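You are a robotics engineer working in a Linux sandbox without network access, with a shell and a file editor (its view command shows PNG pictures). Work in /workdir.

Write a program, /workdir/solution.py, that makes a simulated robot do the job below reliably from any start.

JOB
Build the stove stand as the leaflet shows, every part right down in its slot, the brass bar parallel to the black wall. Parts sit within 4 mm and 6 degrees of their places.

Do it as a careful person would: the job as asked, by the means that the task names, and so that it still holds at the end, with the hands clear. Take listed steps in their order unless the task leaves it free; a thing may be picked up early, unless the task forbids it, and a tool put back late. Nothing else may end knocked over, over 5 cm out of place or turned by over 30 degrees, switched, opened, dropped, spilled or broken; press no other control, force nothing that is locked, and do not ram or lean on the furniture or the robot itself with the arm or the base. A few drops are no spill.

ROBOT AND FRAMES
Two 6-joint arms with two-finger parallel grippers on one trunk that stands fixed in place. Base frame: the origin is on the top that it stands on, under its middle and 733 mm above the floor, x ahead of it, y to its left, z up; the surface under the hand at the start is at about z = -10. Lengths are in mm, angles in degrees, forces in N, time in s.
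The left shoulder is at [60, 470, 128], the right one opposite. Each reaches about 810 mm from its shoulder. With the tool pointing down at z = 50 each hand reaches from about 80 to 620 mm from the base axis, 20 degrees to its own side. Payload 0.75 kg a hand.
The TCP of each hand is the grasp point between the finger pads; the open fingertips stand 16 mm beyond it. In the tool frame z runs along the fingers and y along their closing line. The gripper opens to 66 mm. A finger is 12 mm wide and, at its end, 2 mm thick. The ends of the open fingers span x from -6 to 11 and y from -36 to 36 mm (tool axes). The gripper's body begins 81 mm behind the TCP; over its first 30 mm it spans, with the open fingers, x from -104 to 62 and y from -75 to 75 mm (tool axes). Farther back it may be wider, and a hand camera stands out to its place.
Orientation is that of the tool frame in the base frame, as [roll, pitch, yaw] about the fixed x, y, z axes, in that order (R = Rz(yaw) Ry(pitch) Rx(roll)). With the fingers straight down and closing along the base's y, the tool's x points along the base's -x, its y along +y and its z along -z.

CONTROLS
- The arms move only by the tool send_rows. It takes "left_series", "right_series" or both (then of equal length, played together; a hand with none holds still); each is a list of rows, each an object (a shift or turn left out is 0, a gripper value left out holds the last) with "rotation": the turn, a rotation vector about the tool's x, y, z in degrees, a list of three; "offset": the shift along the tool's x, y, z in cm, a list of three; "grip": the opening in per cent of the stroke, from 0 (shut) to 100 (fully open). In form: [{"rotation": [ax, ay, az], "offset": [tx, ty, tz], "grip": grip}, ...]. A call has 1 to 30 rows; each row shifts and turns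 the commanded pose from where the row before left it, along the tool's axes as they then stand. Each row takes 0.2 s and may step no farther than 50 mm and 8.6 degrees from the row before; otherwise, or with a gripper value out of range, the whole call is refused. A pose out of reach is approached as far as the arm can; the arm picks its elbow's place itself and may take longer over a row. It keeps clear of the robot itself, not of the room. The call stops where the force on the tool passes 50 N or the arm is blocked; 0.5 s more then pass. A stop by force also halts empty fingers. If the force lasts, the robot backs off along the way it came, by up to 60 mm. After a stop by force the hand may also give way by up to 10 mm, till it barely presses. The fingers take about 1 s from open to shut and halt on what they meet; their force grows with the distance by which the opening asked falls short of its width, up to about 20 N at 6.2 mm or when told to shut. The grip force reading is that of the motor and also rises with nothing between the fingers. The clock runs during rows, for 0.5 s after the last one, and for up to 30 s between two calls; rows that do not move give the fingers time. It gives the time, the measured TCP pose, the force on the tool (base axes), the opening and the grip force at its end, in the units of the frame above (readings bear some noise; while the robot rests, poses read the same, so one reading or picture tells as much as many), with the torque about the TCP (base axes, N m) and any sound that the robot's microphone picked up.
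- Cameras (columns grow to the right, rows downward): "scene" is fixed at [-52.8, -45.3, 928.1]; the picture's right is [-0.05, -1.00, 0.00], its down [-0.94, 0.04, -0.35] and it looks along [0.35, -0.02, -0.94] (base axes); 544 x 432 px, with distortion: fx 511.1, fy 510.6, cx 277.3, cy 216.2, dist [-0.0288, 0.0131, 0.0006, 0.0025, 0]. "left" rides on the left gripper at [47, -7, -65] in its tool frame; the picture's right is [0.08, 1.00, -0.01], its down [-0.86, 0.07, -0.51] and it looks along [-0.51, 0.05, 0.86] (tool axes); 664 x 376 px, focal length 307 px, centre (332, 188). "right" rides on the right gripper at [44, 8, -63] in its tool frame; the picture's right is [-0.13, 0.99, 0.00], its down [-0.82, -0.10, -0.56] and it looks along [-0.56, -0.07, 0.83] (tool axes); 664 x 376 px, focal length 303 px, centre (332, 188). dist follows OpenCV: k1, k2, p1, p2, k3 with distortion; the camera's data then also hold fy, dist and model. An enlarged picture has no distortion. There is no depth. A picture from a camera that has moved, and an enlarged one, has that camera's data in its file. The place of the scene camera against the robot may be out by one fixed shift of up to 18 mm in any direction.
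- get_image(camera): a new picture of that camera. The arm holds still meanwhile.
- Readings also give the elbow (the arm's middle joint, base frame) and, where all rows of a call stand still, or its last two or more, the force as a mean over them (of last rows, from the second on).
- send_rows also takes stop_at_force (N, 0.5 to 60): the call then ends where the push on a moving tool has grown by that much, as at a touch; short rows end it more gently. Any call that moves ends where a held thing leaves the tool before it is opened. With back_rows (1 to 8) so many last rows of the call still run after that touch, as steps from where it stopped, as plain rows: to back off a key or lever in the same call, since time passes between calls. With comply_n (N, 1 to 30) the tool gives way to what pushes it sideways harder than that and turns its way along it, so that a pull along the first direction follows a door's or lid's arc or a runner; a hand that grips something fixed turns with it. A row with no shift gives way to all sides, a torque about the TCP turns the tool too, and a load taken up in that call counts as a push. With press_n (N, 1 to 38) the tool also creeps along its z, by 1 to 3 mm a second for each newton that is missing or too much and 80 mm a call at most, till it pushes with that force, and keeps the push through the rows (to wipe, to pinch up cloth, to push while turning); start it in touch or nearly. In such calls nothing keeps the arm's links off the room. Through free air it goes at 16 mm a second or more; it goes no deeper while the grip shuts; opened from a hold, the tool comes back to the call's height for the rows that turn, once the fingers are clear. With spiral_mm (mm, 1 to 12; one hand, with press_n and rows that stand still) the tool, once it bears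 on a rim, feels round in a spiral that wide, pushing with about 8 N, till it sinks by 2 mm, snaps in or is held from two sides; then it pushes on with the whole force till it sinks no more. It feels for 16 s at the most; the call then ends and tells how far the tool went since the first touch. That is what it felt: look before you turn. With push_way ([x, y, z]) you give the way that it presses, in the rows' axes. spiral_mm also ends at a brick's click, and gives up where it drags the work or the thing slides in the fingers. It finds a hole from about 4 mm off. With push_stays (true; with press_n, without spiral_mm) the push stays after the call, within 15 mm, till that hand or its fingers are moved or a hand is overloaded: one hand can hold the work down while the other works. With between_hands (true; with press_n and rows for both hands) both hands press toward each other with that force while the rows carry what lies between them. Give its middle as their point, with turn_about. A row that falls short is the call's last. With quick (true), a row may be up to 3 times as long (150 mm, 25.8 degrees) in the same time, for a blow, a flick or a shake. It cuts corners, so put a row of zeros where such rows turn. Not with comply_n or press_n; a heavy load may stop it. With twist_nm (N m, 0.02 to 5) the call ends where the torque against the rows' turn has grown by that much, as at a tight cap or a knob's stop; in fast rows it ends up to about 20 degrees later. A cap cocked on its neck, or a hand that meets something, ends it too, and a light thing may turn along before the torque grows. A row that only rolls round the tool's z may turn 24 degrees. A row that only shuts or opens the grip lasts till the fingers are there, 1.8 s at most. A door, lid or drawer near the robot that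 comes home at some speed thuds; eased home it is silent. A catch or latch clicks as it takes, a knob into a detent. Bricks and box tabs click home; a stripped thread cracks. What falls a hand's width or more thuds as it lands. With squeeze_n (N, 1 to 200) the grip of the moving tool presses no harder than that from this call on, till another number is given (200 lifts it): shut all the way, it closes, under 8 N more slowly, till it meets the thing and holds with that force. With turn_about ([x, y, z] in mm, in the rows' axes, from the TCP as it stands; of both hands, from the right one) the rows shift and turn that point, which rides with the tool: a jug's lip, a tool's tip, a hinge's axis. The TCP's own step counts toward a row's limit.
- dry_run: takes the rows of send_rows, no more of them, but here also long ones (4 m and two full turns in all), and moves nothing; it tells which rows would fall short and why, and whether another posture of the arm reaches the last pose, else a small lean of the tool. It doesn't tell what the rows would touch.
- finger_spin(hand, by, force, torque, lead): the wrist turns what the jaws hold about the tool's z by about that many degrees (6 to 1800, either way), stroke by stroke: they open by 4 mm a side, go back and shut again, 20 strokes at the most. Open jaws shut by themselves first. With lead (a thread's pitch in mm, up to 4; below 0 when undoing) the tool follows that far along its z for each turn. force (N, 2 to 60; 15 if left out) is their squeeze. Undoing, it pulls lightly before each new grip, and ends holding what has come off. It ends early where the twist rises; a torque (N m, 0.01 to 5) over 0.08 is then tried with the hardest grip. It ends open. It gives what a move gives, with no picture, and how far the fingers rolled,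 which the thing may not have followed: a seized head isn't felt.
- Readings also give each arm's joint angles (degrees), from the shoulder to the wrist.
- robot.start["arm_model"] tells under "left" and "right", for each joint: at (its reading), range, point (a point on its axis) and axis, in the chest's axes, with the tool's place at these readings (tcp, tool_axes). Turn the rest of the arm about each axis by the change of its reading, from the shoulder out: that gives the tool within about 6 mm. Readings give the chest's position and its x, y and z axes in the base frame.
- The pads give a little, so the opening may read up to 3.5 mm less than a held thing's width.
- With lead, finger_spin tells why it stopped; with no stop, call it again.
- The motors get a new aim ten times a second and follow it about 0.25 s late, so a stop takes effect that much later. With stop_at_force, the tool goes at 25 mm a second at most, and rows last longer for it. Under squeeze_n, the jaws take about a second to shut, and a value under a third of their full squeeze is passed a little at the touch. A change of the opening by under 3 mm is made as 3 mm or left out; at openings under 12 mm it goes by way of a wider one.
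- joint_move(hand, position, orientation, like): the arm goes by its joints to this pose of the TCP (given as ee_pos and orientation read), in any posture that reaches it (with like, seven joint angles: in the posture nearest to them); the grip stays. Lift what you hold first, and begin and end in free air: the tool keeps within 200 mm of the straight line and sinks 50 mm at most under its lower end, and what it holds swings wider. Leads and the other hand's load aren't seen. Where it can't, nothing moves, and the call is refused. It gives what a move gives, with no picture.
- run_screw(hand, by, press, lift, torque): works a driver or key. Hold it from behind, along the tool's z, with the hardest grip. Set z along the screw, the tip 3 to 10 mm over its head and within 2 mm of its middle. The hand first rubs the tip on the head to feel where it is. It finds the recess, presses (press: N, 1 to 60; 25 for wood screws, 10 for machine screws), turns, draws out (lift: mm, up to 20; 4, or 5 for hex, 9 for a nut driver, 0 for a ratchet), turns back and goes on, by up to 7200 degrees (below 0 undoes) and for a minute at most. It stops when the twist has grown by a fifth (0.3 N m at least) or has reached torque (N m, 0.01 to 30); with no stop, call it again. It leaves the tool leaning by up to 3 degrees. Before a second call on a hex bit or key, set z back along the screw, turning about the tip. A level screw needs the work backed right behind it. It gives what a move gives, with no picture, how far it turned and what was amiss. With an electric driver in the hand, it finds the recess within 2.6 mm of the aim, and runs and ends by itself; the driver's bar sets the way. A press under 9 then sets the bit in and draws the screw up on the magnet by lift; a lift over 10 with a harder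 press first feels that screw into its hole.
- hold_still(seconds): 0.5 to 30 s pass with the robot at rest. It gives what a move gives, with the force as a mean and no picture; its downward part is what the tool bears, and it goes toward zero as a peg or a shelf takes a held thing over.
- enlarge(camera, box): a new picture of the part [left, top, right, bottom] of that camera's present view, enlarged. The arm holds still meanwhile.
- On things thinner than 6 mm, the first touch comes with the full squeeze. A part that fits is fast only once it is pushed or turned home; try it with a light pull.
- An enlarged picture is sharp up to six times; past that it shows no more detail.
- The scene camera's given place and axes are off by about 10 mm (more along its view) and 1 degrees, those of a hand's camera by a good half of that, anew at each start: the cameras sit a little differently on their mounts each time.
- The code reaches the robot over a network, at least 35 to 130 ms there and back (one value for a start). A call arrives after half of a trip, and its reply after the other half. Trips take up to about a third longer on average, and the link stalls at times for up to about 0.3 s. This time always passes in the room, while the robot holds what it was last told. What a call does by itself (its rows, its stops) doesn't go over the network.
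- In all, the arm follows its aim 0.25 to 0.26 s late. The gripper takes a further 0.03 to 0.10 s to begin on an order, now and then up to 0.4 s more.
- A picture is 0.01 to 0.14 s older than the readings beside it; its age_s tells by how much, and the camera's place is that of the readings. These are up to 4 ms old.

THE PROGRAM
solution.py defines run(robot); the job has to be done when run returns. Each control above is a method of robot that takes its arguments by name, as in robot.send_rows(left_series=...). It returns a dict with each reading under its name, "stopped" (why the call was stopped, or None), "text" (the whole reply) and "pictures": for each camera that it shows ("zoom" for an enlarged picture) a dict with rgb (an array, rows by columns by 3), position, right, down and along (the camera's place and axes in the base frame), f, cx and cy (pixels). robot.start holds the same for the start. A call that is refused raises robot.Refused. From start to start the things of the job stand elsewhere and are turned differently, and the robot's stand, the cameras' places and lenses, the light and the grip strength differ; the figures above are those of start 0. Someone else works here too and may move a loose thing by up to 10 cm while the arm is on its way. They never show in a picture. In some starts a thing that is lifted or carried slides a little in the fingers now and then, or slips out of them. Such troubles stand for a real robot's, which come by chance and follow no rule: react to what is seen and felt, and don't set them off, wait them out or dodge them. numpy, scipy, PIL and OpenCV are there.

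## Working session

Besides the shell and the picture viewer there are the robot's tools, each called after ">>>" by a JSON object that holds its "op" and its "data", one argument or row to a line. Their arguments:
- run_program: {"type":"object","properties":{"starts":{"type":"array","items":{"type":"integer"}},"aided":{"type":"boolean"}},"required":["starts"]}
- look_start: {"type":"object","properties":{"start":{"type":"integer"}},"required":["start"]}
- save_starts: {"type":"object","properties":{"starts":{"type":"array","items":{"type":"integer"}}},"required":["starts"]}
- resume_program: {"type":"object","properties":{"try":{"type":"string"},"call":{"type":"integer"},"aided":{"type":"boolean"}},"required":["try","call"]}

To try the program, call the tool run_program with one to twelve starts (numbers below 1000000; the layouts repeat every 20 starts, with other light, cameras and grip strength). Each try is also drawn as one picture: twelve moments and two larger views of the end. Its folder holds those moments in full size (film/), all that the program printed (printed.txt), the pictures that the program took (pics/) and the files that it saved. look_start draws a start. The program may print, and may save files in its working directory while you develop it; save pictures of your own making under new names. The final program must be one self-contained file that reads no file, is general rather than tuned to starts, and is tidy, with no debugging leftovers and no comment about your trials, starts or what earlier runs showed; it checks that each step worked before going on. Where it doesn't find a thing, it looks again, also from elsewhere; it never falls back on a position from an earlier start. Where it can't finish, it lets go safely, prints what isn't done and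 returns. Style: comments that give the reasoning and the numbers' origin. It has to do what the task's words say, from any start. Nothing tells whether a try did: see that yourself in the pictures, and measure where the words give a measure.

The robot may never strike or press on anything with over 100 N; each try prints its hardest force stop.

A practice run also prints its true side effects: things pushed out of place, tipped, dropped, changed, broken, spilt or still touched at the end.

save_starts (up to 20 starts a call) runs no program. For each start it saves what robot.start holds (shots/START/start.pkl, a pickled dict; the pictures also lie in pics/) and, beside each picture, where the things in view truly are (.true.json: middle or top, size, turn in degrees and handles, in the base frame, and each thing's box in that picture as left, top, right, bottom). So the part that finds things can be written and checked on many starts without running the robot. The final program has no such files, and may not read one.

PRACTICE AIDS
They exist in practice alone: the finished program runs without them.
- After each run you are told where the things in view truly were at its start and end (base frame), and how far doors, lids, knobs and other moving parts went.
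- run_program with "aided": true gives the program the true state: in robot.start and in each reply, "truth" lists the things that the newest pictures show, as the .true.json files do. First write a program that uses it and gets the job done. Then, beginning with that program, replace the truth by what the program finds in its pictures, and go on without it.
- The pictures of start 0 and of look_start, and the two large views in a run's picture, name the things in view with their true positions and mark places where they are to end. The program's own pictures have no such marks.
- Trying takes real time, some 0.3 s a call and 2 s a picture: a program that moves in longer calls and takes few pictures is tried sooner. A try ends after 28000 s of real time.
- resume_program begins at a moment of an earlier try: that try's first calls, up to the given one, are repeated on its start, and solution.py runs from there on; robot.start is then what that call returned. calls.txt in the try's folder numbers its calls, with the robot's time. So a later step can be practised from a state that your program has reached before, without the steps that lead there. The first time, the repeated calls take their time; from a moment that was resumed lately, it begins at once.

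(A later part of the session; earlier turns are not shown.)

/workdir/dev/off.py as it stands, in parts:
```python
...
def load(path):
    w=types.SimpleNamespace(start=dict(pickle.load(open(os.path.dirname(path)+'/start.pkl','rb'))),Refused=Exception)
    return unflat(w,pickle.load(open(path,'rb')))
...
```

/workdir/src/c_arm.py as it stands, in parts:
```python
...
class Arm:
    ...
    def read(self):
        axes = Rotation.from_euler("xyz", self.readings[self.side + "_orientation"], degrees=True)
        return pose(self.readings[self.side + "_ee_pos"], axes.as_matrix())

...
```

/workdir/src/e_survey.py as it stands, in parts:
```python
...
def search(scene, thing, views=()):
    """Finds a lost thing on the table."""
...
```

View /tmp/m1.png

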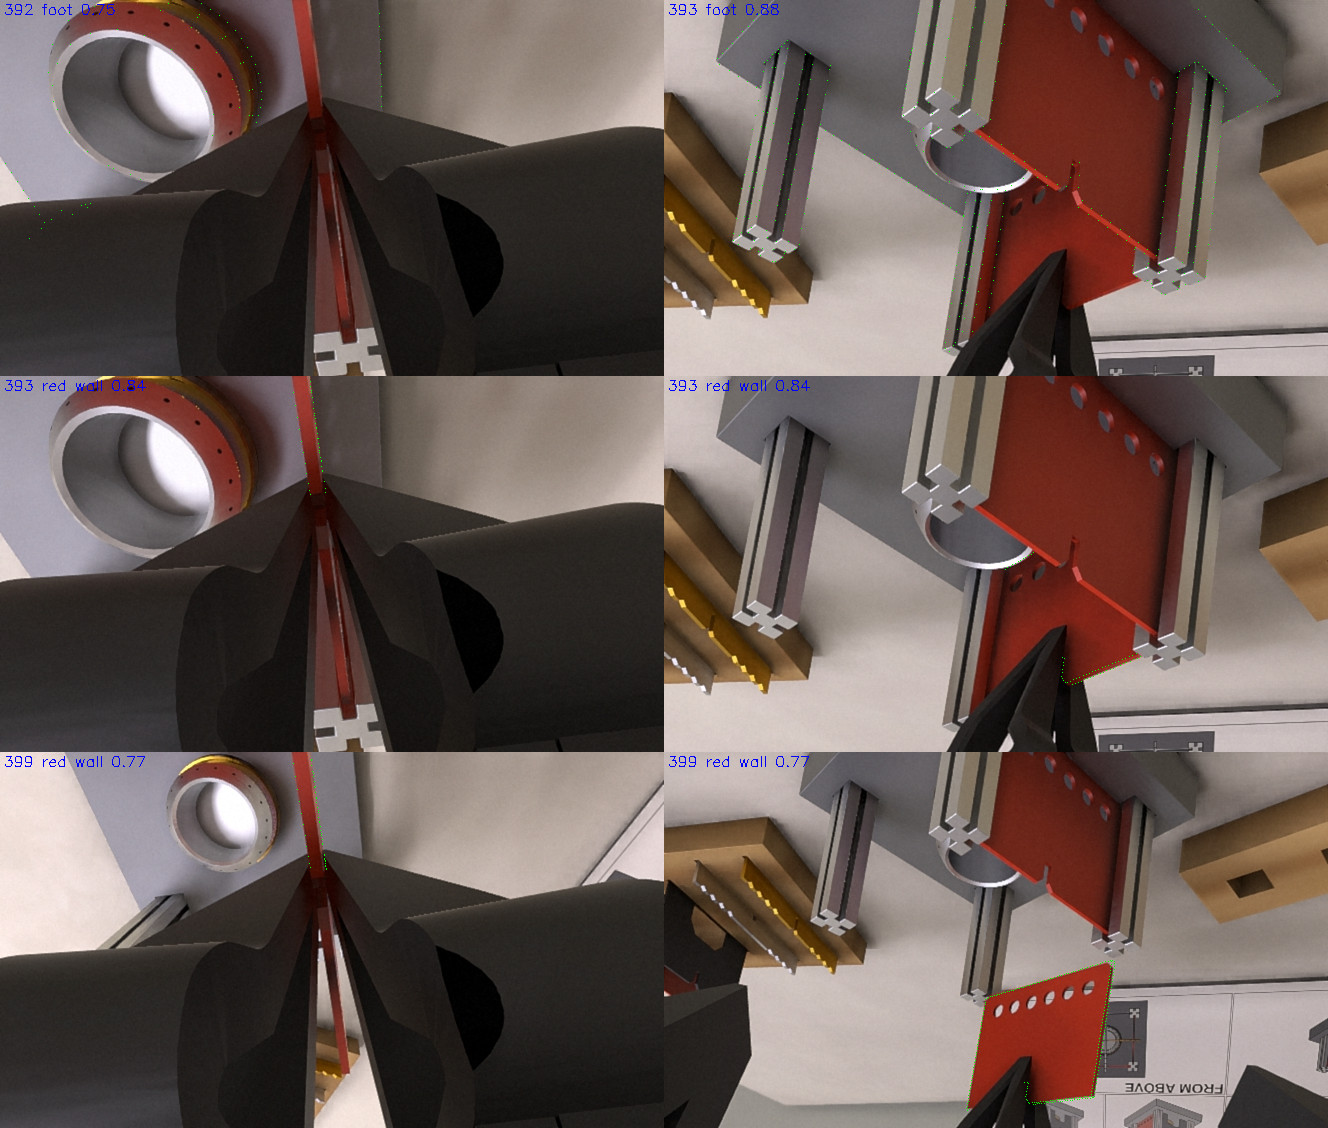

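View /tmp/m2.png

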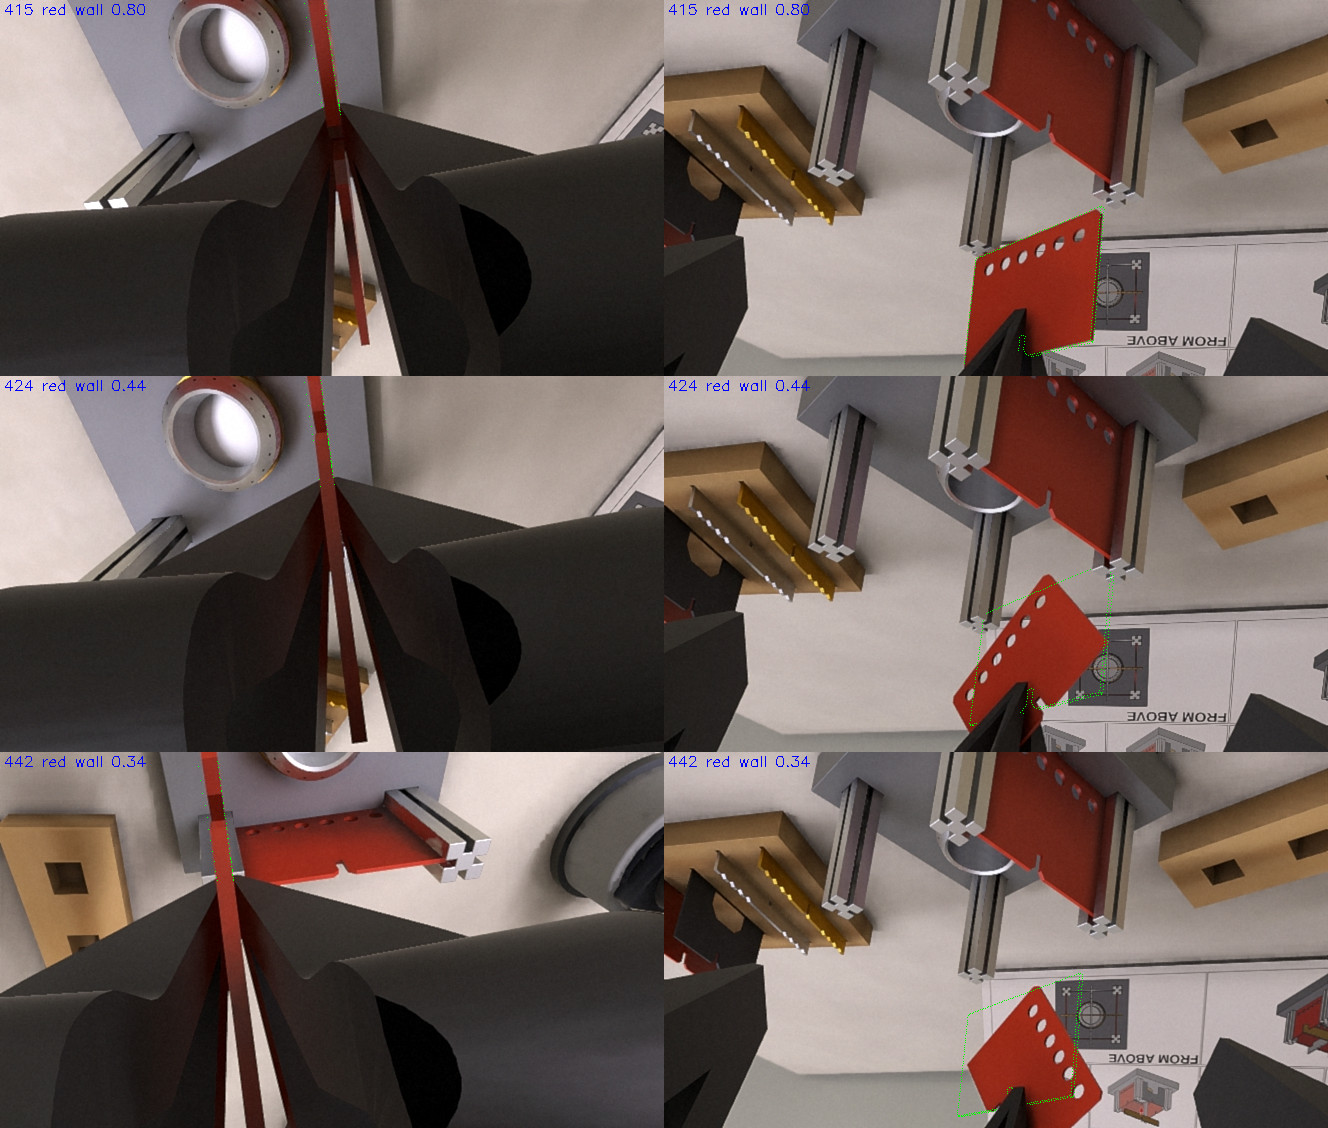

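```bash
cd /workdir && cat src/a_geom.py
```

```text
"""Builds the stove stand: dish, burner, posts, red walls, black wall, brass bar, steel bar.

The fits leave about half a millimetre, while the arms are read millimetres and degrees off. So
everything is measured against the work itself, by fitting the parts' edges to the pictures of the
two hand cameras: one hand carries a part while the other watches from the side.

Lengths are in mm. A pose is a 4 x 4 matrix; a twist is a shift followed by a rotation vector.
"""
from collections import namedtuple
from contextlib import suppress
from copy import copy
from functools import cached_property
from itertools import islice, product

import cv2
import numpy as np
from numpy.linalg import inv, norm
from scipy.optimize import least_squares
from scipy.spatial import ConvexHull
from scipy.spatial.transform import Rotation

DEG = np.pi / 180
X, Y, Z = np.eye(3)


# ---------------------------------------------------------------- geometry

def pose(position=(0, 0, 0), axes=np.eye(3)):
    T = np.eye(4)
    T[:3, :3], T[:3, 3] = axes, position
    return T


def shift(x=0, y=0, z=0):
    return pose((x, y, z))


def twist(v):
    return pose(v[:3], cv2.Rodrigues(np.array(v[3:], float))[0])


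def untwist(T):
    return np.r_[T[:3, 3], Rotation.from_matrix(T[:3, :3]).as_rotvec()]


def turn(axis, angle):
    return twist(np.concatenate([(0, 0, 0), axis * angle]))


def about(point, T):
    """The motion T with its centre of rotation at a point."""
    return pose(point) @ T @ pose(-np.asarray(point))


def apply(T, points):
    return points @ T[:3, :3].T + T[:3, 3]


def blend(A, B, share):
    """The pose that lies a share of the straight way from A to B."""
    return A @ twist(share * untwist(inv(A) @ B))


def turns(count):
    """Equal turns about z that make up a full one."""
    return [turn(Z, 2 * np.pi * k / count) for k in range(count)]


def angle_between(A, B):
    return norm(untwist(inv(A) @ B)[3:])


def yaw_of(T):
    return np.arctan2(T[1, 0], T[0, 0])


def unit(v):
    return v / (norm(v, axis=-1, keepdims=True) + 1e-12)


def spread(x, y, z, roll, pitch, yaw):
    """Standard deviations of a pose along and about its own axes, from mm and degrees."""
    return np.array([x, y, z, roll * DEG, pitch * DEG, yaw * DEG])


def rectangle(half_x, half_y, z, x=0, y=0):
    signs = [(-1, -1), (1, -1), (1, 1), (-1, 1), (-1, -1)]
    return np.array([(x + i * half_x, y + j * half_y, z) for i, j in signs], float)


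def circle(radius, z, sides=60):
    angles = np.linspace(0, 2 * np.pi, sides + 1)
    return np.c_[radius * np.cos(angles), radius * np.sin(angles), np.full(sides + 1, z)]


def solid(*outlines):
    """The convex hull of some outlines, as planes (a, b, c, d) that are negative inside."""
    return np.unique(ConvexHull(np.vstack(outlines)).equations.round(6), axis=0)


def block(half_x, half_y, bottom, top, x=0, y=0):
    return solid(rectangle(half_x, half_y, bottom, x, y), rectangle(half_x, half_y, top, x, y))


def clearance(points, solids):
    """About how far the nearest of the points stays from the solids; negative inside."""
    return min((points @ s[:, :3].T + s[:, 3]).max(axis=1).min() for s in solids)


def hidden(points, eye, solids):
    """Which points have a solid between them and the eye."""
    result = np.zeros(len(points), bool)
    for planes in solids:
        # Solids count as 0.1 mm smaller, so that an edge isn't hidden by the face that it lies on.
        near = points @ planes[:, :3].T + planes[:, 3] + 0.1
        slope = eye @ planes[:, :3].T + planes[:, 3] + 0.1 - near
        crossing = -near / np.where(slope == 0, 1e-9, slope)
        enters = np.where(slope < 0, crossing, 0).max(axis=1)
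        leaves = np.where(slope >= 0, crossing, 1).min(axis=1)
        result |= enters < leaves
    return result


class Shape:
    """Points along a thing's edges, the edges' directions there, and its bulk as convex solids."""

    def __init__(self, points=(), directions=(), solids=()):
        self.points = np.reshape(points, (-1, 3))
        self.directions = np.reshape(directions, (-1, 3))
        self.solids = list(solids)

    @classmethod
    def drawn(cls, lines, solids, step):
        points, directions = [], []
        for line in lines:
            for a, b in zip(line[:-1], line[1:]):
                count = max(1, round(norm(b - a) / step))
                points += [a + (b - a) * (i + 0.5) / count for i in range(count)]
                directions += [unit(b - a)] * count
        return cls(points, directions, solids)

    @cached_property
    def bounds(self):
        return self.points.min(axis=0), self.points.max(axis=0)

    def at(self, T):
        back = inv(T)
        return Shape(apply(T, self.points), self.directions @ T[:3, :3].T,
                     [s @ back for s in self.solids])

    def scaled(self, factor):
        return Shape(self.points * factor, self.directions,
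                     [s * (1, 1, 1, factor) for s in self.solids])

    def grown(self, margin):
        return Shape(self.points, self.directions, [s - (0, 0, 0, margin) for s in self.solids])

    def thinned(self, step):
        return Shape(self.points[::step], self.directions[::step], self.solids)

    def __add__(self, other):
        return Shape(np.vstack([self.points, other.points]),
                     np.vstack([self.directions, other.directions]), self.solids + other.solids)


def distance(shape, others):
    """How far a shape stays from some others, up to 30 mm."""
    result = 30
    for other in others:
        if np.all(np.maximum(shape.bounds[0] - other.bounds[1],
                             other.bounds[0] - shape.bounds[1]) < 30):
            result = min(result, clearance(shape.points, other.solids),
                         clearance(other.points, shape.solids))
    return result


# ---------------------------------------------------------------- the kit

# The parts in the order of the leaflet's steps.
PLATES = ["red wall"] * 3 + ["black wall", "brass bar", "steel bar"]
ORDER = ["dish", "burner"] + ["post"] * 4 + PLATES

# The proportions are measured in enlarged pictures, for a foot 150 wide. The kit's size varies
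# as a whole and is found at run time. Each thing's origin is the middle of its underside.
FOOT_TOP = 24
SOCKET_OFFSET = 52
SOCKET_FLOOR = 5
RECESS_FLOOR = 18
DISH_RADIUS, DISH_HEIGHT, DISH_FLOOR = 29, 16, 2
BURNER_RADIUS, BURNER_HEIGHT = 26.5, 36
POST_HALF, POST_HEIGHT = 9, 93
WALL_HALF, WALL_HEIGHT, NOTCH_DEPTH = 47, 70, 12
BAR_HALF, BAR_HEIGHT = 64, 22
PLATE_HALF = 1.25
POST_SLOTS = (-75, -25, 25, 75)
PLATE_SLOTS = (-95, -57, -19, 19, 57, 95)
SLOT_FLOOR = {"post": 6, "wall": 6, "bar": 12}
CORNERS = list(product((-1, 1), repeat=2))


def foot_shape():
    sockets = [rectangle(9.4, 9.4, FOOT_TOP, i * SOCKET_OFFSET, j * SOCKET_OFFSET)
               for i, j in CORNERS]
    return (Shape.drawn([rectangle(74.9, 74.9, FOOT_TOP), circle(30, FOOT_TOP)],
                        [block(75, 75, 0, FOOT_TOP)], 4)
            + Shape.drawn(sockets, [], 2))


def holder_shape(half_x, half_y, height):
    top = rectangle(half_x, half_y, height)
    uprights = [np.array([p, p * (1, 1, 0)]) for p in top[:4]]
    return Shape.drawn([top, top * (1, 1, 0), *uprights], [block(half_x, half_y, 0, height)], 4)


def dish_shape():
    lines = [circle(DISH_RADIUS, DISH_HEIGHT), circle(DISH_RADIUS - 1, DISH_HEIGHT),
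             circle(DISH_RADIUS, 0)]
    return Shape.drawn(lines, [solid(lines[0], lines[2])], 3)


def burner_shape():
    lines = [circle(20.5, BURNER_HEIGHT), circle(BURNER_RADIUS, 28), circle(BURNER_RADIUS, 5)]
    return Shape.drawn(lines, [solid(*(line[::2] for line in lines))], 3)


def post_shape():
    """A square bar with a groove 3.7 wide and 5 deep down each side."""
    h, lip, core = POST_HALF, 1.85, POST_HALF - 5
    side = np.array([(h, -h, 0), (h, -lip, 0), (core, -lip, 0), (core, lip, 0), (h, lip, 0),
                     (h, h, 0)])
    up = Z * POST_HEIGHT
    lines = [side, side + up] + [np.array([p, p + up]) for p in side[[0, 1, 4]]]
    solids = [block((h - lip) / 2, (h - lip) / 2, 0, POST_HEIGHT, i * (h + lip) / 2,
                    j * (h + lip) / 2) for i, j in CORNERS]
    return Shape.drawn([apply(R, line) for R in turns(4) for line in lines],
                       solids + [block(core, core, 0, POST_HEIGHT)], 2)


def plate_shape(half_profile, half_length, height):
    """A plate along x, from the right half of its outline as (x, z)."""
    half = np.array([(x, PLATE_HALF, z) for x, z in half_profile])
    lines = [half * (i, j, 1) for i, j in CORNERS]
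    lines += [np.array([(i * half_length, y, z) for y in (-PLATE_HALF, PLATE_HALF)])
              for i in (-1, 1) for z in (0, height)]
    return Shape.drawn(lines, [block(half_length, PLATE_HALF, 0, height)], 1.6)


def wall_shape(port):
    h = WALL_HEIGHT
    under = [(24, 0)] if port else [(0, 0)]
    notch = [(4.9, h), (1.9, h - 3), (1.9, h - NOTCH_DEPTH), (0, h - NOTCH_DEPTH)]
    return plate_shape(under + [(WALL_HALF, 0), (WALL_HALF, h)] + notch, WALL_HALF, h)


def bar_shape(lap_on_top):
    """A bar with four teeth at each end of its top, and a lap half way through its middle."""
    h = BAR_HEIGHT
    teeth = [p for x in (56, 46, 36, 26) for p in ((x + 3, h), (x, h - 2), (x - 3, h))]
    rest = [(BAR_HALF, 0), (BAR_HALF, h)] + teeth
    if lap_on_top:
        profile = [(0, 0)] + rest + [(3.9, h), (1.8, h - 2), (1.8, h / 2), (0, h / 2)]
    else:
        profile = [(0, h / 2), (1.8, h / 2), (1.8, 2), (3.9, 0)] + rest + [(0, h)]
    return plate_shape(profile, BAR_HALF, h)


SHAPES = {
    "foot": foot_shape(),
    "post holder": holder_shape(105, 30, 22),
    "plate holder": holder_shape(115, 75, 20),
    "dish": dish_shape(),
    "burner": burner_shape(),
    "post": post_shape(),
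    "red wall": wall_shape(port=False),
    "black wall": wall_shape(port=True),
    "brass bar": bar_shape(lap_on_top=True),
    "steel bar": bar_shape(lap_on_top=False),
}

# How far above its seat a part begins to enter it, and its play while it stands in a slot.
ENTRY = {"dish": FOOT_TOP - RECESS_FLOOR, "burner": DISH_HEIGHT - DISH_FLOOR,
         "post": FOOT_TOP - SOCKET_FLOOR, "wall": SOCKET_FLOOR + POST_HEIGHT - FOOT_TOP,
         "bar": NOTCH_DEPTH}
# How far a part's ends lie from its middle, and how much they may be off along and across it.
SLACK = {"dish": (0, .8, .8), "burner": (0, 1.2, 1.2), "post": (POST_HALF, .7, .7),
         "wall": (WALL_HALF, 1, .6), "bar": (SOCKET_OFFSET, .6, .8)}
PLAY = {"dish": spread(1, 1, 2, 2, 2, .1), "burner": spread(1.5, 1.5, 2, 2, 2, .1),
        "post": spread(1, 1, 1, 1, 1, 4), "wall": spread(1.5, 1, 1, 2.5, .5, .7),
        "bar": spread(1.5, 1, 1, 3, .5, .7)}


# ---------------------------------------------------------------- the gripper

STROKE = 66
FINGERTIP = np.array([2.5, 0, 16])      # middle of the fingers' ends in the tool frame
JOINT_LEVERS = np.array([500, 400, 300, 200, 200, 100])     # the hand's way per radian, roughly
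DOWN = turn(Y, np.pi)                   # fingers straight down, camera towards the base's -x


def finger_shape(gap, margin=0.0):
    """The two wedges as the hand's own camera sees them; the slopes are fitted to its pictures."""
    lines, solids = [], []
    for side in (-1, 1):
        mirror = np.array([1, side, 1])
        near, far = np.array([(7.5, gap / 2 - 0.13, 16), (-2.45, gap / 2 - 0.13, 16)])
        outer = near + 1.67 * Y
        lines += [np.array(line) * mirror for line in (
            (near, far), (outer, outer + 14 * np.array([0.2, 0.44, -1])),
            (far, far + 22 * np.array([-0.36, 0.1, -1])))]
        tip = rectangle(5 + margin, 0.9 + margin, 16 + margin, 2.5, gap / 2 + 0.8)
        root = rectangle(32 + margin, 22 + margin, -81, -5, gap / 2 + 22)
        solids.append(solid(tip * mirror, root * mirror))
    return Shape.drawn(lines, solids, 1)


def gripper_body():
    """The finger rails across y, the bracket along x, the camera under its end, and the wrist."""
    boxes = [(30, 75, -120, -81, 0), (88, 28, -160, -81, -26), (16, 20, -81, -55, 50),
             (32, 40, -215, -160, 0)]
    lines = [rectangle(x, y, z, middle) for x, y, *ends, middle in boxes for z in ends]
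    return Shape.drawn(lines, [block(*box) for box in boxes], 12)


GRIPPER_BODY = gripper_body()


def gripper_shape(gap):
    return finger_shape(gap).thinned(3) + GRIPPER_BODY


def bulk(*outlines):
    return Shape.drawn(outlines, [solid(*outlines)], 15)


FOREARM = bulk(*(rectangle(42, 48, z) for z in range(-40, 341, 38)))     # from the elbow on
# The robot's own standing parts: the scene camera's pole with its base, which leans back from the
# origin, and each arm's base plate and column.
ROBOT_STANDS = [bulk(circle(60, -10, 12), circle(45, 130, 12)),
                bulk(circle(30, 130, 12), circle(30, 450, 12) - 80 * X)] + [
    shape.at(shift(y=side * 470)) for side in (-1, 1) for shape in (
        bulk(rectangle(155, 123, -10, 5), rectangle(155, 123, 15, 5)),
        bulk(circle(75, 0, 12), circle(75, 170, 12)).at(shift(60)))]
```

```bash
cd /workdir && cat src/e_survey.py
```

```text
# ---------------------------------------------------------------- calibration

# Two rounds of poses from which to look over the table: swing, lean and radius of Arm.folded().
ROUNDS = (((0, 10, 260), (35, 10, 260), (70, 0, 220), (105, 0, 180)),
          ((-15, 0, 180), (20, 0, 180), (50, 10, 300), (85, 0, 260), (120, 0, 180)))
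# From where to see the foot, so that every joint varies: the arguments of Arm.viewpoint().
SIGHTS = ((350, 10, 0, 0), (360, 35, 0, 0), (285, 20, 40, 0), (245, 5, 0, 80), (245, 5, 0, -80),
          (285, 20, -40, 0))
TABLE = (310, 0), (410, 660)        # the middle and half size of all that the arms reach
# A shape that is truly there has 0.7 to 1 of its edges borne out, a wrong one 0.2 to 0.5.
FOUND = 0.6


def tour(scene, arm, lookouts):
    scene.park(scene.other(arm))
    for lookout in lookouts:
        scene.travel(arm, arm.folded(*lookout))
        yield scene.look(arm)


def calibrate_mount(scene, arm):
    """Finds where the camera truly sits on the hand, from the open fingers in its pictures."""
    outline, views = finger_shape(STROKE), []
    for view in tour(scene, arm, ROUNDS[0]):
        views.append(view.moved(arm.mount, fingers=[]))
        if len(views) > 1:
            fit = Fit(Shape(outline.points, outline.directions), np.eye(4),
                      spread(5, 5, 5, .4, .4, .4), views[-2:], trials=4000)
            note("mount", arm.side, untwist(fit.pose)[:3], fit.support)
            if fit.support > FOUND:
                arm.mount = inv(fit.pose) @ arm.mount
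                return
    raise Trouble(f"the {arm.side} camera doesn't show its fingers")


def sight_foot(scene, view, middle, half):
    """The foot's pose and size in one picture, or None. Size and distance are not yet told apart."""
    overhead, options = Overhead([view], middle, half), []
    for size in 1.07 ** np.arange(-3, 4):
        rests = [shift(z=scene.table + FOOT_TOP * (1 - size)) @ R for R in turns(72)[:18]]
        (score, guess), = overhead.find(SHAPES["foot"].scaled(size), rests, count=1)
        options.append((score, size, guess))
    _, size, guess = max(options)
    fit = Fit(SHAPES["foot"].scaled(size), guess, spread(6, 6, 15, 3, 3, 3), [view], trials=3000)
    show("sight", fit)
    # With this much freedom, a false fit gets up to two thirds of its edges borne out.
    return (fit.pose, size) if fit.support > 0.8 and fit.count > 150 else None


def gather_sightings(scene, arm):
    """Looks at the foot from several sides. Gives the joint readings with its pose and size."""
    for view in tour(scene, arm, ROUNDS[0][1:] + ROUNDS[1]):
        first, sightings = sight_foot(scene, view, *TABLE), []
        if not first:
            continue
        target = np.r_[first[0][:2, 3], scene.table + FOOT_TOP]
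        for sight in SIGHTS:
            scene.travel(arm, arm.within_reach(arm.viewpoint(target, *sight)))
            found = sight_foot(scene, scene.look(arm), target[:2], (200, 200))
            if found:
                sightings.append((arm, arm.joints(), *found))
                target[:2] = found[0][:2, 3]
        if len(sightings) >= 4:
            return sightings
    raise Trouble(f"the {arm.side} camera doesn't find the foot")


def calibrate(scene):
    """Fits the joints' errors and the kit's size so that all sightings show one level foot."""
    sightings = []
    for arm in scene.arms:
        calibrate_mount(scene, arm)
        sightings += gather_sightings(scene, arm)
    first = sightings[0][2]
    # What a camera truly measures is the pose of a foot of unit size in its own frame.
    measured = []
    for arm, q, foot, size in sightings:
        foot = min((foot @ R for R in turns(4)), key=lambda T: angle_between(T, first))
        seen = inv(arm.forward(q) @ arm.mount) @ foot
        measured.append((arm, q, seen[:3, 3] / size, seen[:3, :3]))

    def unpack(p):
        own = {arm: (c[:10], about(FINGERTIP, twist(np.r_[0, 0, 0, c[10:]])) @ arm.mount)
               for arm, c in zip(scene.arms, p[5:].reshape(2, 13) * DEG)}
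        return pose(p[:3]) @ turn(Z, p[3] * DEG), 1 + p[4] / 100, own

    def misfit(p):
        level, scale, own = unpack(p)
        # Joints are off by a few degrees, and the camera is turned by about half a degree.
        result = [p[5:] / np.tile([2] * 10 + [0.6] * 3, 2)]
        for arm, q, position, axes in measured:
            calibration, mount = own[arm]
            camera = arm.forward(q + arm.joint_error(q, calibration)) @ mount
            error = untwist(inv(level) @ camera @ pose(position * scale, axes))
            result.append(error / spread(1, 1, 1, .25, .25, .25))
        return np.concatenate(result)

    start = np.r_[first[:3, 3], yaw_of(first) / DEG, np.zeros(27)]
    solution = least_squares(misfit, start, loss="soft_l1", f_scale=2, max_nfev=60, ftol=1e-4)
    note("joints", len(sightings), solution.x[:5], solution.fun[26:].reshape(-1, 6).std(0))
    if np.mean(abs(solution.fun[26:].reshape(-1, 6)).max(axis=1) > 8) > 0.25:
        raise Trouble("the sightings of the foot don't agree")
    level, scene.scale, own = unpack(solution.x)
    for arm in scene.arms:
        arm.calibration, arm.mount = own[arm]
    scene.foot, scene.table = Thing("foot", scene.scale, level), level[2, 3]
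    scene.things.append(scene.foot)


# ---------------------------------------------------------------- finding the things

# A thing's colour; the height and width of the patch that has it and its least share there; and
# the support that a fit needs. Plain edges are seen best, but are also most easily mistaken.
Looks = namedtuple("Looks", "colour height width share support")
LOOKS = {"foot": Looks("grey", 24, 120, .5, .65), "plate holder": Looks("wood", 20, 120, .45, .78),
         "post holder": Looks("wood", 20, 50, .6, .63), "dish": Looks("brass", 10, 40, .6, .58),
         "burner": Looks("purple", 15, 50, .08, .7), "post": Looks("grey", 18, 15, .3, .77)}


def overview(scene, lookouts):
    return [view for arm in scene.arms if not scene.on(arm) for view in tour(scene, arm, lookouts)]


def circle_round(scene, thing, headings, margin=None):
    """Pictures of a thing's place from several sides, enlarged if a margin is given."""
    arm = scene.nearest_arm(thing.middle())
    for heading in headings:
        scene.face(arm, thing.middle(), heading)
        yield scene.look(arm, [thing, *scene.on(thing)], margin) if margin else scene.look(arm)


def ever_wider(scene, thing, views):
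    """Batches of views to search in: those at hand or of its last place, then the whole table."""
    if views:
        yield views, TABLE
    else:
        yield list(circle_round(scene, thing, (-40, 40))), (thing.middle()[:2], (260, 260))
    for lookouts in ROUNDS[::-1]:
        yield overview(scene, lookouts), TABLE


def rests(scene, thing):
    """The ways in which a thing may rest over the table's origin, in groups, likeliest first."""
    groups, levels = [turns(120)[:1 if thing.round else 120 // len(thing.turns)]], [[0]]
    if thing.grip is not None:
        # What slips from the fingers may fall over, and land on the foot or a holder, or half so.
        fallen = [R @ thing.lying() for R in turns(60)]
        groups = {"post": [fallen[:30], turns(24)[:6]], "burner": [*groups, fallen[::2]],
                  "dish": groups}[thing.kind]
        levels.append([FOOT_TOP * thing.scale * share for share in (0.5, 1)])
    return [[shift(z=scene.table + z) @ T for T in group for z in heights]
            for heights, group in product(levels, groups)]


def confirm(scene, thing):
    """Whether close looks find a thing about where it is thought to be, and in free space."""
    # A holder's long edges and its row of slots also fit some way along from its true place.
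    slips = range(-60, 61, 15) if thing.kind == "holder" else [0]
    needed = LOOKS[thing.name].support
    for view in circle_round(scene, thing, (0, 40, -40), 60):
        fit = max((scene.fit(thing, scene.doubt(thing, 8, 3), [view], thing.pose() @ shift(x))
                   for x in slips), key=lambda fit: fit.count * fit.support)
        thing.put(fit.pose)
        if fit.support < needed - 0.2 or distance(thing.placed(), scene.obstacles(bare=True)) < -6:
            break
        if fit.support > needed and fit.count > 50:
            return True
    return False


def search(scene, thing, views=()):
    """Finds a lost thing on the table."""
    looks, last = LOOKS[thing.name], thing.pose()
    cover = [planes for shape in scene.obstacles() for planes in shape.grown(7).solids]
    for batch, area in ever_wider(scene, thing, views):
        overhead = Overhead(batch, *area, cover)
        tint = overhead.tint(looks.colour, scene.table + looks.height)
        bonus = 0.4 * np.minimum(smoothed(tint, looks.width) / looks.share, 1)
        bonus -= 0.3 * (looks.colour == "wood") * smoothed(tint, 330)     # that is the floor
        if not views:       # it is likelier to be near its last place
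            bonus -= norm((overhead.cells - last[:3, 3])[..., :2], axis=2) / 4000
        for group in rests(scene, thing):
            for score, guess in overhead.find(thing.shape, group, bonus):
                note("candidate", thing.name, score, apply(guess, thing.height / 2 * Z), guess[:3, 2], yaw_of(guess) / DEG)
                thing.put(guess)
                if not thing.lies():        # the slots on it have to keep their order
                    thing.put(min((guess @ R for R in thing.turns),
                                  key=lambda T: angle_between(T, last)))
                if score > 0.5 and confirm(scene, thing):
                    scene.lost.remove(thing)
                    return
    thing.put(last)
    raise Trouble(f"the {thing.name} isn't to be found")


def find_leaflet(scene, views):
    """Finds the leaflet's lower edge, a long straight line on the table, to keep clear of it."""
    cover = [planes for shape in scene.obstacles() for planes in shape.grown(8).solids]
    overhead = Overhead(views, (530, 0), (270, 600), cover)
    line = Shape.drawn([np.outer((-170, 170), X)], [], 4)
    rests = [shift(z=scene.table + 2) @ turn(Z, angle * DEG) for angle in range(-130, -50, 2)]
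    (score, middle), = overhead.find(line, rests, count=1)
    # It goes on to either side for as long as the edge shows, on the whole.
    scores = overhead.scores(line.scaled(0.02).at(pose(-middle[:3, 3] * (1, 1, 0)) @ middle))
    ends = []
    for side in (-1, 1):
        steps = side * np.arange(150, 350, CELL)
        evidence = overhead.read(scores, apply(middle, np.outer(steps, X)))
        ends.append(steps[np.argmax(np.cumsum(evidence - 0.15))] + side * 10)
    note("leaflet", score, middle[:2, 3], yaw_of(middle) / DEG, ends)
    if score > 0.25:
        # It is up to 300 high and leans back by at least 0.6 of that.
        half, centre = np.ptp(ends) / 2, np.mean(ends)
        face = [rectangle(half, 1, z, centre, 0.6 * z) for z in range(30, 301, 30)]
        scene.fixtures.append(bulk(rectangle(half, 110, 0, centre, 110), *face).at(middle))
        # The room's wall is 220 to 260 behind that edge, and less askew.
        square = blend(middle, pose(middle[:3, 3]) @ turn(Z, -90 * DEG), 0.5)
        scene.fixtures.append(bulk(*(rectangle(900, 100, z, 0, 290) for z in (0, 600))).at(square))


def look_round(scene, thing, headings=(0, 45, -45), margin=50):
    """Pictures of a holder or the foot from three sides, each placed by it as it stands level."""
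    views = []
    for view in circle_round(scene, thing, headings, margin):
        fit = scene.fit(thing, scene.doubt(thing, 5, 1.5), [view])
        if fit.support > FOUND:
            if not views:
                thing.put(shift(*fit.pose[:2, 3], scene.table) @ turn(Z, yaw_of(fit.pose)))
            view.camera = thing.pose() @ inv(fit.pose) @ view.camera
            views.append(view)
    if len(views) < 2:
        raise scene.lose(thing)
    return views


def slotted(holder, name, x):
    """A part as it would stand in one of a holder's slots."""
    slot = pose(np.array([x, 0, SLOT_FLOOR[name.split()[-1]]]) * holder.scale)
    return Thing(name, holder.scale, slot @ turn(Z, 90 * DEG), holder)


def sort_plates(scene, holder, views):
    """The slots of the red walls, the black wall, the brass bar and the steel bar.

    Colours shift from start to start, so the plates are only compared with each other.
    """
    def support(name, x):
        part = slotted(holder, name, x)
        return scene.fit(part, PLAY[part.kind], views).support

    def colour(x, z):
        """The log of the colour on a plate's face at a height. Edge-on, it is easily missed."""
        points = np.array([(x, y, z) for y in range(-40, 41, 4)]) * holder.scale
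        points = apply(holder.pose(), points)
        slants = [abs(unit(view.camera[:3, 3] - points[10]) @ holder.pose()[:3, 0])
                  for view in views]
        samples = [view.sample(view.project(points)[None])[0, view.shows(points)]
                   for view, slant in zip(views, slants) if slant > 0.3 * max(slants)]
        return np.log(5 + np.median(np.vstack([*samples, (128, 128, 128)]), axis=0))

    # Walls reach up to 76 and bars to 34.
    slots = sorted(PLATE_SLOTS, key=lambda x: support("brass bar", x) - support("black wall", x))
    note("slots", slots, [colour(x, 60) @ (1, -1, 0) for x in slots[:4]], [colour(x, 29) @ (1, 0, -1) for x in slots[4:]])
    return (sorted(slots[:4], key=lambda x: colour(x, 60) @ (-1, 1, 0))
            + sorted(slots[4:], key=lambda x: colour(x, 29) @ (-1, 0, 1)))


def stock(scene, holder):
    """Sees which part stands in which slot of a holder, and how."""
    views = look_round(scene, holder)
    if holder.name == "post holder":
        names, slots = ["post"] * 4, POST_SLOTS
    else:
        names, slots = PLATES, sort_plates(scene, holder, views)
    scene.things += [slotted(holder, name, x) for name, x in zip(names, slots)]
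    for part in scene.on(holder):
        part.slots[holder] = part.local
        fit = scene.fit(part, PLAY[part.kind], views)
        if fit.support > FOUND:
            part.put(fit.pose, holder)
```

```bash
cd /workdir && cat > dev/homes.py <<'E'
import re,glob,sys,numpy as np,pickle,collections
from scipy.spatial.transform import Rotation as R
rows=collections.defaultdict(list)
for f in sorted(sum([glob.glob(f'runs/{n}_*/log.txt') for n in sys.argv[1:]],[])):
    L=open(f).read().split('\n')
    for i,l in enumerate(L):
        if 'home?' in l:
            a,b=map(float,l.split()[-2:])
            name=re.search(r'\]\s+([a-z ]+?) \[',L[i-1]).group(1)
            call=int(l[1:l.index(']')])
            feet=[x for x in L[i-7:i] if 'foot' in x and x.startswith(f'[{call-1}]')]
            cnt=int(feet[-1].split()[-1]) if feet else -1
            rows[name.split()[-1]].append((a,b,cnt))
            if 'seated?' in L[i+1] and L[i+1].startswith(f'[{call}]'): print(f[5:-8],l,'|',L[i+1],'cnt',cnt,len(feet))
for k,v in rows.items():
    v=np.array(v);print(k,len(v),'down',np.percentile(v[:,0],[0,1,10,50]),'cnt',np.percentile(v[:,2],[0,1,10,50]))
t=[]
for f in sum([glob.glob(f'runs/{n}_*/ck*.pkl') for n in sys.argv[1:]],[]):
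    d=pickle.load(open(f,'rb'));T=d['things'][0][2]
    t.append((len(d['built']),np.degrees(np.arccos(min(1,T[2,2]))),T[2,3]-d['table']))
t=np.array(t)
for k in range(12):
    m=t[:,0]==k;print(k,m.sum(),np.percentile(t[m,1],[50,90,100]).round(2),np.percentile(t[m,2],[0,10,50,90,100]).round(1))
E
python3 dev/homes.py 028 030 031 034 035
```

```text
028_start91 [122] home? 0.49 0.89 | [122] seated? dish [-0.34 -0.53  2.11] [-2.14  4.38  0.  ] cnt 147 1
030_start115 [299] home? 0.75 0.91 | [299] seated? red wall [ 1.17 -0.28  0.94] [-0.19  1.15  0.91] cnt 312 1
030_start115 [397] home? 0.56 0.8 | [397] seated? black wall [-3.52 -1.15  1.64] [ 0.45 -0.31  0.39] cnt 216 1
030_start117 [408] home? 0.64 0.8 | [408] seated? red wall [-1.92 -0.94  1.34] [ 0.22 -0.15 -0.14] cnt 158 1
031_start121 [496] home? 0.38 0.91 | [496] seated? brass bar [-1.04 -1.65  5.56] [-2.78  7.16  1.41] cnt 108 1
031_start121 [515] home? 0.33 0.91 | [515] seated? brass bar [-0.71 -0.94  5.88] [-1.75  6.99  1.35] cnt 127 1
031_start121 [532] home? 0.3 0.9 | [532] seated? brass bar [-2.62 -1.44  5.56] [-2.02  6.09  1.34] cnt 125 1
031_start121 [550] home? 0.41 0.77 | [550] seated? brass bar [-2.84  2.27  1.42] [-1.28  2.76  0.07] cnt 119 1
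031_start127 [310] home? 0.61 0.78 | [310] seated? red wall [0.54 0.86 1.85] [-0.27  1.34  0.62] cnt 167 1
034_start61 [442] home? 0.6 0.82 | [442] seated? red wall [-0.54  0.03 -1.31] [-0.25 -0.78  0.78] cnt 46 1
034_start61 [473] home? 0.68 0.84 | [473] seated? red wall [ 1.98 -0.47  0.03] [-1.03  0.96  0.22] cnt 43 1
034_start69 [356] home? 0.54 0.77 | [356] seated? red wall [ 0.67 -1.13  0.5 ] [-1.14 -0.11  0.54] cnt 230 1
034_start72 [339] home? 0.6 0.77 | [339] seated? red wall [0.85 0.88 1.37] [-0.33 -0.68 -0.06] cnt 218 1
034_start78 [386] home? 0.55 0.74 | [386] seated? red wall [ 0.59 -0.87  3.27] [-2.   -0.08 -0.13] cnt 136 1
035_start61 [393] home? 0.67 0.84 | [393] seated? red wall [-1.06 -2.12  2.81] [ 0.92 -0.04  1.3 ] cnt 61 2
035_start68 [468] home? 0.59 0.76 | [468] seated? black wall [-1.5  -0.57  0.19] [-0.22  0.35 -0.43] cnt 119 1
035_start73 [370] home? 0.61 0.79 | [370] seated? red wall [1.73 0.28 2.08] [-0.53  1.53  0.74] cnt 262 1
dish 56 down [0.49   0.6275 0.785  0.885 ] cnt [ 18.   21.3  57.  115.5]
burner 58 down [0.82   0.8371 0.87   0.92  ] cnt [ 84.    86.85 100.7  178.5 ]
post 232 down [0.74   0.7493 0.82   0.9   ] cnt [ 39.    73.03 110.   174.5 ]
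wall 225 down [0.46   0.5224 0.59   0.73  ] cnt [ 43.   49.4  97.4 168. ]
bar 104 down [0.3    0.3315 0.843  0.92  ] cnt [ 97.   108.15 137.6  226.  ]
0 60 [0.   0.   0.06] [-0.9  0.   0.   0.   0. ]
1 60 [0.13 0.25 0.37] [-1.8 -1.3 -0.4  0.2  0.7]
2 58 [0.17 0.3  0.37] [-2.2 -1.2 -0.3  0.2  2.1]
3 59 [0.3  0.55 0.8 ] [-1.4 -0.6  0.3  0.8  2. ]
4 58 [0.41 0.82 1.08] [-2.5 -1.1 -0.2  0.6  1.5]
5 60 [0.21 0.36 1.05] [-2.3 -1.2 -0.2  0.4  0.8]
6 58 [0.27 0.5  0.77] [-2.2 -1.4 -0.6 -0.   0.6]
7 56 [0.25 0.77 1.07] [-1.8 -0.9 -0.3  1.1  2.5]
8 55 [0.31 0.68 1.29] [-1.5 -0.7 -0.   1.3  3.5]
9 55 [0.36 0.69 0.89] [-1.2 -0.8  0.   0.7  1.9]
10 101 [0.37 0.79 1.24] [-1.4 -0.9 -0.   0.6  2.2]
11 99 [0.18 0.61 0.89] [-2.3 -1.   0.   0.6  2.6]
```

```bash
cd /workdir && cat dev/ed.py && diff -r src old/src035 && echo same; cat src/i_bar.py
```

```text
def sub(p,a,b):
    s=open(p).read(); assert s.count(a)==1,(p,a,s.count(a)); open(p,'w').write(s.replace(a,b))
def between(p,a,b,new):
    s=open(p).read(); i=s.index(a); j=s.index(b,i) if b else len(s); open(p,'w').write(s[:i]+new+s[j:])
same


# ---------------------------------------------------------------- a bar that has fallen

# Here a grip is the tool's pose in the bar's bed, and way is by how much the bar is to be slid.
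Touch = namedtuple("Touch", "cost arm grip way")


def contrast(bar, T, view, cover):
    """By what share the colour of a bar's face at T differs from that beyond its least clear side."""
    ring = rectangle(BAR_HALF + 5, BAR_HEIGHT / 2 + 6, 0)
    colours = []
    for ends in [(-60 * X, 60 * X), *zip(ring, ring[1:])]:
        points = apply(T, (np.linspace(*ends, 21)[:, (0, 2, 1)] + BAR_HEIGHT / 2 * Z) * bar.scale)
        shown = view.shows(points, () if colours else cover)
        if shown.sum() < 7:
            return 0
        colours.append(np.median(view.sample(view.project(points)[None])[0, shown], axis=0) + 10)
    return abs(np.log(colours[1:] / colours[0])).max(axis=1).min()


def fallen_bars(scene, bar, site, views):
    """Fits of a bar that has come to rest on the table, a holder or the stand, or half on them.

    Any two parallel lines pass for its long edges, so its face has to stand out all round as well.
    """
    cover = [planes for shape in scene.obstacles(bare=True) for planes in shape.solids]
    overhead, middle = Overhead(views, site.middle()[:2], (260, 260), cover), bar.height / 2 * Z
    # On its edge or on its face: the height, and the rolls about its length to try from there.
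    postures = [(np.eye(4), level, (0, 20, -20)) for level in (0, 20)]
    postures += [(bar.lying(), level, (0, 35, 145, 180, 215, 325))
                 for level in (0, 11, 22, FOOT_TOP + WALL_HEIGHT)]
    for posture, level, rolls in postures:
        rest = shift(z=scene.table + level * bar.scale) @ posture
        places = overhead.find(bar.shape, [R @ rest for R in turns(60)], count=4)
        for (_, guess), roll in product(places, np.radians(rolls)):
            lift = abs(np.sin(roll) * posture[2, 1]) * middle
            fit = Fit(bar.shape, pose(lift) @ guess @ about(middle, turn(X, roll)),
                      spread(6, 3, 4, 6, 3, 5), views, cover)
            # A fit with this much freedom has to do better, the more so the less of it shows.
            fit.merit -= 0.13 + 30 / (1 + fit.count)
            above = apply(fit.pose, middle + np.outer(range(-50, 51, 10), X)) + 5 * Z
            free = min(above[:, 2].min() - scene.table, clearance(above, cover)) > 1
            if (free and fit.merit > FOUND
                    and max(contrast(bar, fit.pose, view, cover) for view in views) > 0.12):
                note("candidate", bar.name, fit.merit, apply(fit.pose, middle), np.arcsin(fit.pose[2, ::2][:2]) / DEG, fit.support, fit.count, fit.pose[:3, 2], np.round([contrast(bar, fit.pose, view, cover) for view in views], 2))
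                show(bar.name + " fallen", fit)
                yield fit


def bed(bar):
    """The frame on a fallen bar's middle with x along it, y level and z upward."""
    along = bar.pose()[:3, 0]
    across = unit(np.cross(Z, along))
    return pose(bar.middle(), np.c_[along, across, np.cross(along, across)])


def best_touch(scene, bar, tips, gap, ways):
    """The easiest of some poses of the fingertips that has room with the bar shifted any way."""
    hand, obstacles = gripper_shape(gap), scene.obstacles(bar)
    grips = [tip @ R @ DOWN @ pose(-FINGERTIP) for tip, R in product(tips, turns(2))]
    beds = [pose(way + 5 * Z) @ bed(bar) for way in ways]
    return min((Touch(max(effort(scene, arm, T @ grip, 52, hand, obstacles) for T in beds)
                      + norm(grip[:2, 3]) / 40, arm, grip, ways[-1])
                for arm, grip in product(scene.arms, grips)), key=lambda touch: touch.cost)


def best_pinch(scene, bar, spare, way=np.zeros(3)):
    tips = [shift(x * bar.scale) for x in (15, -15, 36, -36)]
    return best_touch(scene, bar, tips, bar.height + spare, [way])


def touch_down(scene, bar, touch, gap):
    """Brings the fingertips down till they bear on a fallen bar, or on what it lies on."""
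    arm = touch.arm
    arm.open_to(gap)
    scene.travel(arm, shift(z=60) @ bed(bar) @ touch.grip)
    # The looks from afar have told its height and lean; this one tells which edge has the teeth.
    views, flip = [scene.look(arm, [bar], 20)], about(bar.height / 2 * Z, turn(X, np.pi))
    fit = max((Fit(bar.shape, T, spread(4, 2, 4, 2, 1.5, 1), views)
               for T in (bar.pose(), bar.pose() @ flip)), key=lambda fit: fit.merit)
    show("near", fit)
    if fit.support < 0.45:
        raise scene.lose(bar)
    bar.put(fit.pose)
    goal = bed(bar) @ touch.grip
    arm.reach(shift(z=25) @ goal)
    arm.align(shift(z=25) @ goal, FINGERTIP, lambda: norm((arm.pose() - goal)[:2, 3]) / 2)
    before = arm.force()[2]
    for _ in range(12):     # the arm presses with up to 3 N per mm
        if arm.force()[2] < before + 7:
            arm.nudge(-np.clip((arm.pose() - goal)[2, 3], 2.5, 8) * Z)
    note("touch", d6(inv(goal) @ arm.pose()), arm.force())


def rake(scene, bar):
    """Slides a bar under two fingertips to where the hand has room to take it."""
    obstacles = scene.obstacles(bar)
    margin = min(3, distance(bar.placed(), obstacles)) - 2
    tips = [turn(X, lean * DEG) @ turn(Z, 90 * DEG) for lean in (0, 15, -15, 30, -30)]
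    for length, R in product(range(20, 161, 20), turns(16)):
        ways = [k * (bed(bar) @ R)[:3, 0] * (1, 1, 0) for k in range(0, length + 1, 10)]
        if (all(distance(bar.placed().at(pose(way)), obstacles) > margin for way in ways)
                and best_pinch(scene, bar, 30, ways[-1]).cost < np.inf):
            touch = best_touch(scene, bar, tips, 40, ways[::2])
            if touch.cost < np.inf:
                break
    else:
        raise Trouble(f"no hand gets at the {bar.name}")
    note("RAKE", touch.arm.side, touch.way, touch.cost)
    touch_down(scene, bar, touch, 40)
    bar.put(pose(touch.way) @ bar.pose())
    scene.lost.append(bar)      # it need not follow the fingers
    touch.arm.nudge(touch.way + 8 * unit(touch.way))        # the soft arm falls short by so much
    note("raked", d6(inv(bed(bar) @ touch.grip) @ touch.arm.pose()), touch.arm.force())
    touch.arm.lift(60)
    touch.arm.open_to(STROKE)
    recover(scene, bar)


def pinch(scene, bar, touch):
    """Takes a bar that lies on its face from edge to edge."""
    arm = touch.arm
    note("PINCH", arm.side, touch.grip[:3, 3], touch.cost)
    touch_down(scene, bar, touch, bar.height + 12)
    arm.open_to(0)
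    note("pinched", arm.gap(), bar.height, arm.force())
    if not abs(arm.gap() - bar.height) < 3.5:
        raise scene.lose(bar)
    # The pads have made it lie square.
    square = shift(z=bar.height / 2) @ turn(X, -np.sign(bar.pose()[2, 1]) * 90 * DEG)
    bar.grip = square @ touch.grip
    bar.put(bed(bar) @ inv(square), arm)
    scene.rise(arm)


def plan_meeting(scene, bar, seat):
    """The pose of the hand that offers a bar, the bar's pose then, and the other hand's grip."""
    giver, taker = bar.site, scene.other(bar.site)
    hand, obstacles, home = gripper_shape(22), scene.obstacles(), scene.foot.pose() @ seat
    grips, options = [], []
    for (cost, grip), R in product(bar.grips(), bar.turns):
        grip = shift(z=-3) @ grip       # deeper, as a hand is less steady than the holder
        grips.append((cost + effort(scene, taker, home @ R @ grip, 42, hand, obstacles), grip))
    for x, y, yaw in product((200, 280), (-60, 0, 60), np.radians([0, 25, -25])):
        # With the bar rolled half way up, each hand comes down to it at 45 degrees from its side.
        T = shift(x, y, scene.table + 190) @ turn(Z, yaw) @ turn(X, giver.outward * 45 * DEG)
        offer = min((T @ R @ inv(bar.local) for R in bar.turns), key=lambda tool: tool[2, 2])
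        base = effort(scene, giver, offer, 30, hand, obstacles)
        around = obstacles + [hand.grown(8).at(offer)]
        options += [(base + cost + effort(scene, taker, T @ R @ grip, 70, hand, around),
                     offer, T @ R, grip)
                    for (cost, grip), R in product(grips, bar.turns) if base + cost < np.inf]
    cost, *meeting = min(options, key=lambda option: option[0], default=[np.inf])
    if cost == np.inf:
        raise Trouble(f"the {taker.side} hand can't take over the {bar.name}")
    note("HANDOVER", taker.side, cost, meeting[1][:3, 3], d6(meeting[2] @ inv(DOWN)))
    return meeting


def hand_over(scene, bar, seat):
    """Passes a bar to the other hand, which takes it by its faces."""
    giver, taker = bar.site, scene.other(bar.site)
    offer, meeting, grip = plan_meeting(scene, bar, seat)
    for arm, T in [(taker, meeting @ shift(z=90) @ grip), (giver, offer)] * 2:
        if norm((arm.pose() - T)[:3, 3]) > 30:      # one may have had to make way for the other
            scene.travel(arm, T)
    fit = scene.fit(bar, spread(4, 4, 4, 1.5, 1.5, 4), [scene.look(taker, [bar], 25)],
                    min((bar.pose() @ R for R in bar.turns), key=lambda T: angle_between(T, meeting)))
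    if fit.support < FOUND or norm((fit.pose @ grip - taker.pose())[:3, 3]) > 130:
        raise Trouble(f"the {bar.name} doesn't show in the fingers")
    taker.open_to(22)
    taker.swing(fit.pose @ shift(z=60) @ grip)
    for height in (35, 18, 18, 0, 0):
        taker.nudge((fit.pose @ shift(z=height) @ grip - taker.pose())[:3, 3])
        note("take", d6(inv(fit.pose @ grip) @ taker.pose()))
    taker.open_to(0)
    note("took", taker.gap(), giver.gap())
    if 0.25 < taker.gap() < 5:
        bar.put(fit.pose, taker)
        bar.grip = grip
    free = scene.other(bar.site)
    free.open_to(bar.height + 25)
    free.nudge(-70 * free.pose()[:3, 2], 60)
    free.open_to(STROKE)
    if free is taker:
        raise Trouble(f"the {taker.side} hand missed the {bar.name}")


def right_bar(scene, bar, seat):
    """Deals with a bar that has slipped from the fingers, till it can be fitted like any other."""
    for _ in range(5):
        if bar.pinched():
            hand_over(scene, bar, seat)
        if bar.site or bar.pose()[2, 2] > np.cos(20 * DEG) and make_plan(scene, [bar], seat):
            return
        touch = best_pinch(scene, bar, 12)
        if touch.cost < np.inf:
            pinch(scene, bar, touch)
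        else:
            rake(scene, bar)
    raise Trouble(f"the {bar.name} doesn't come out into the open")
```

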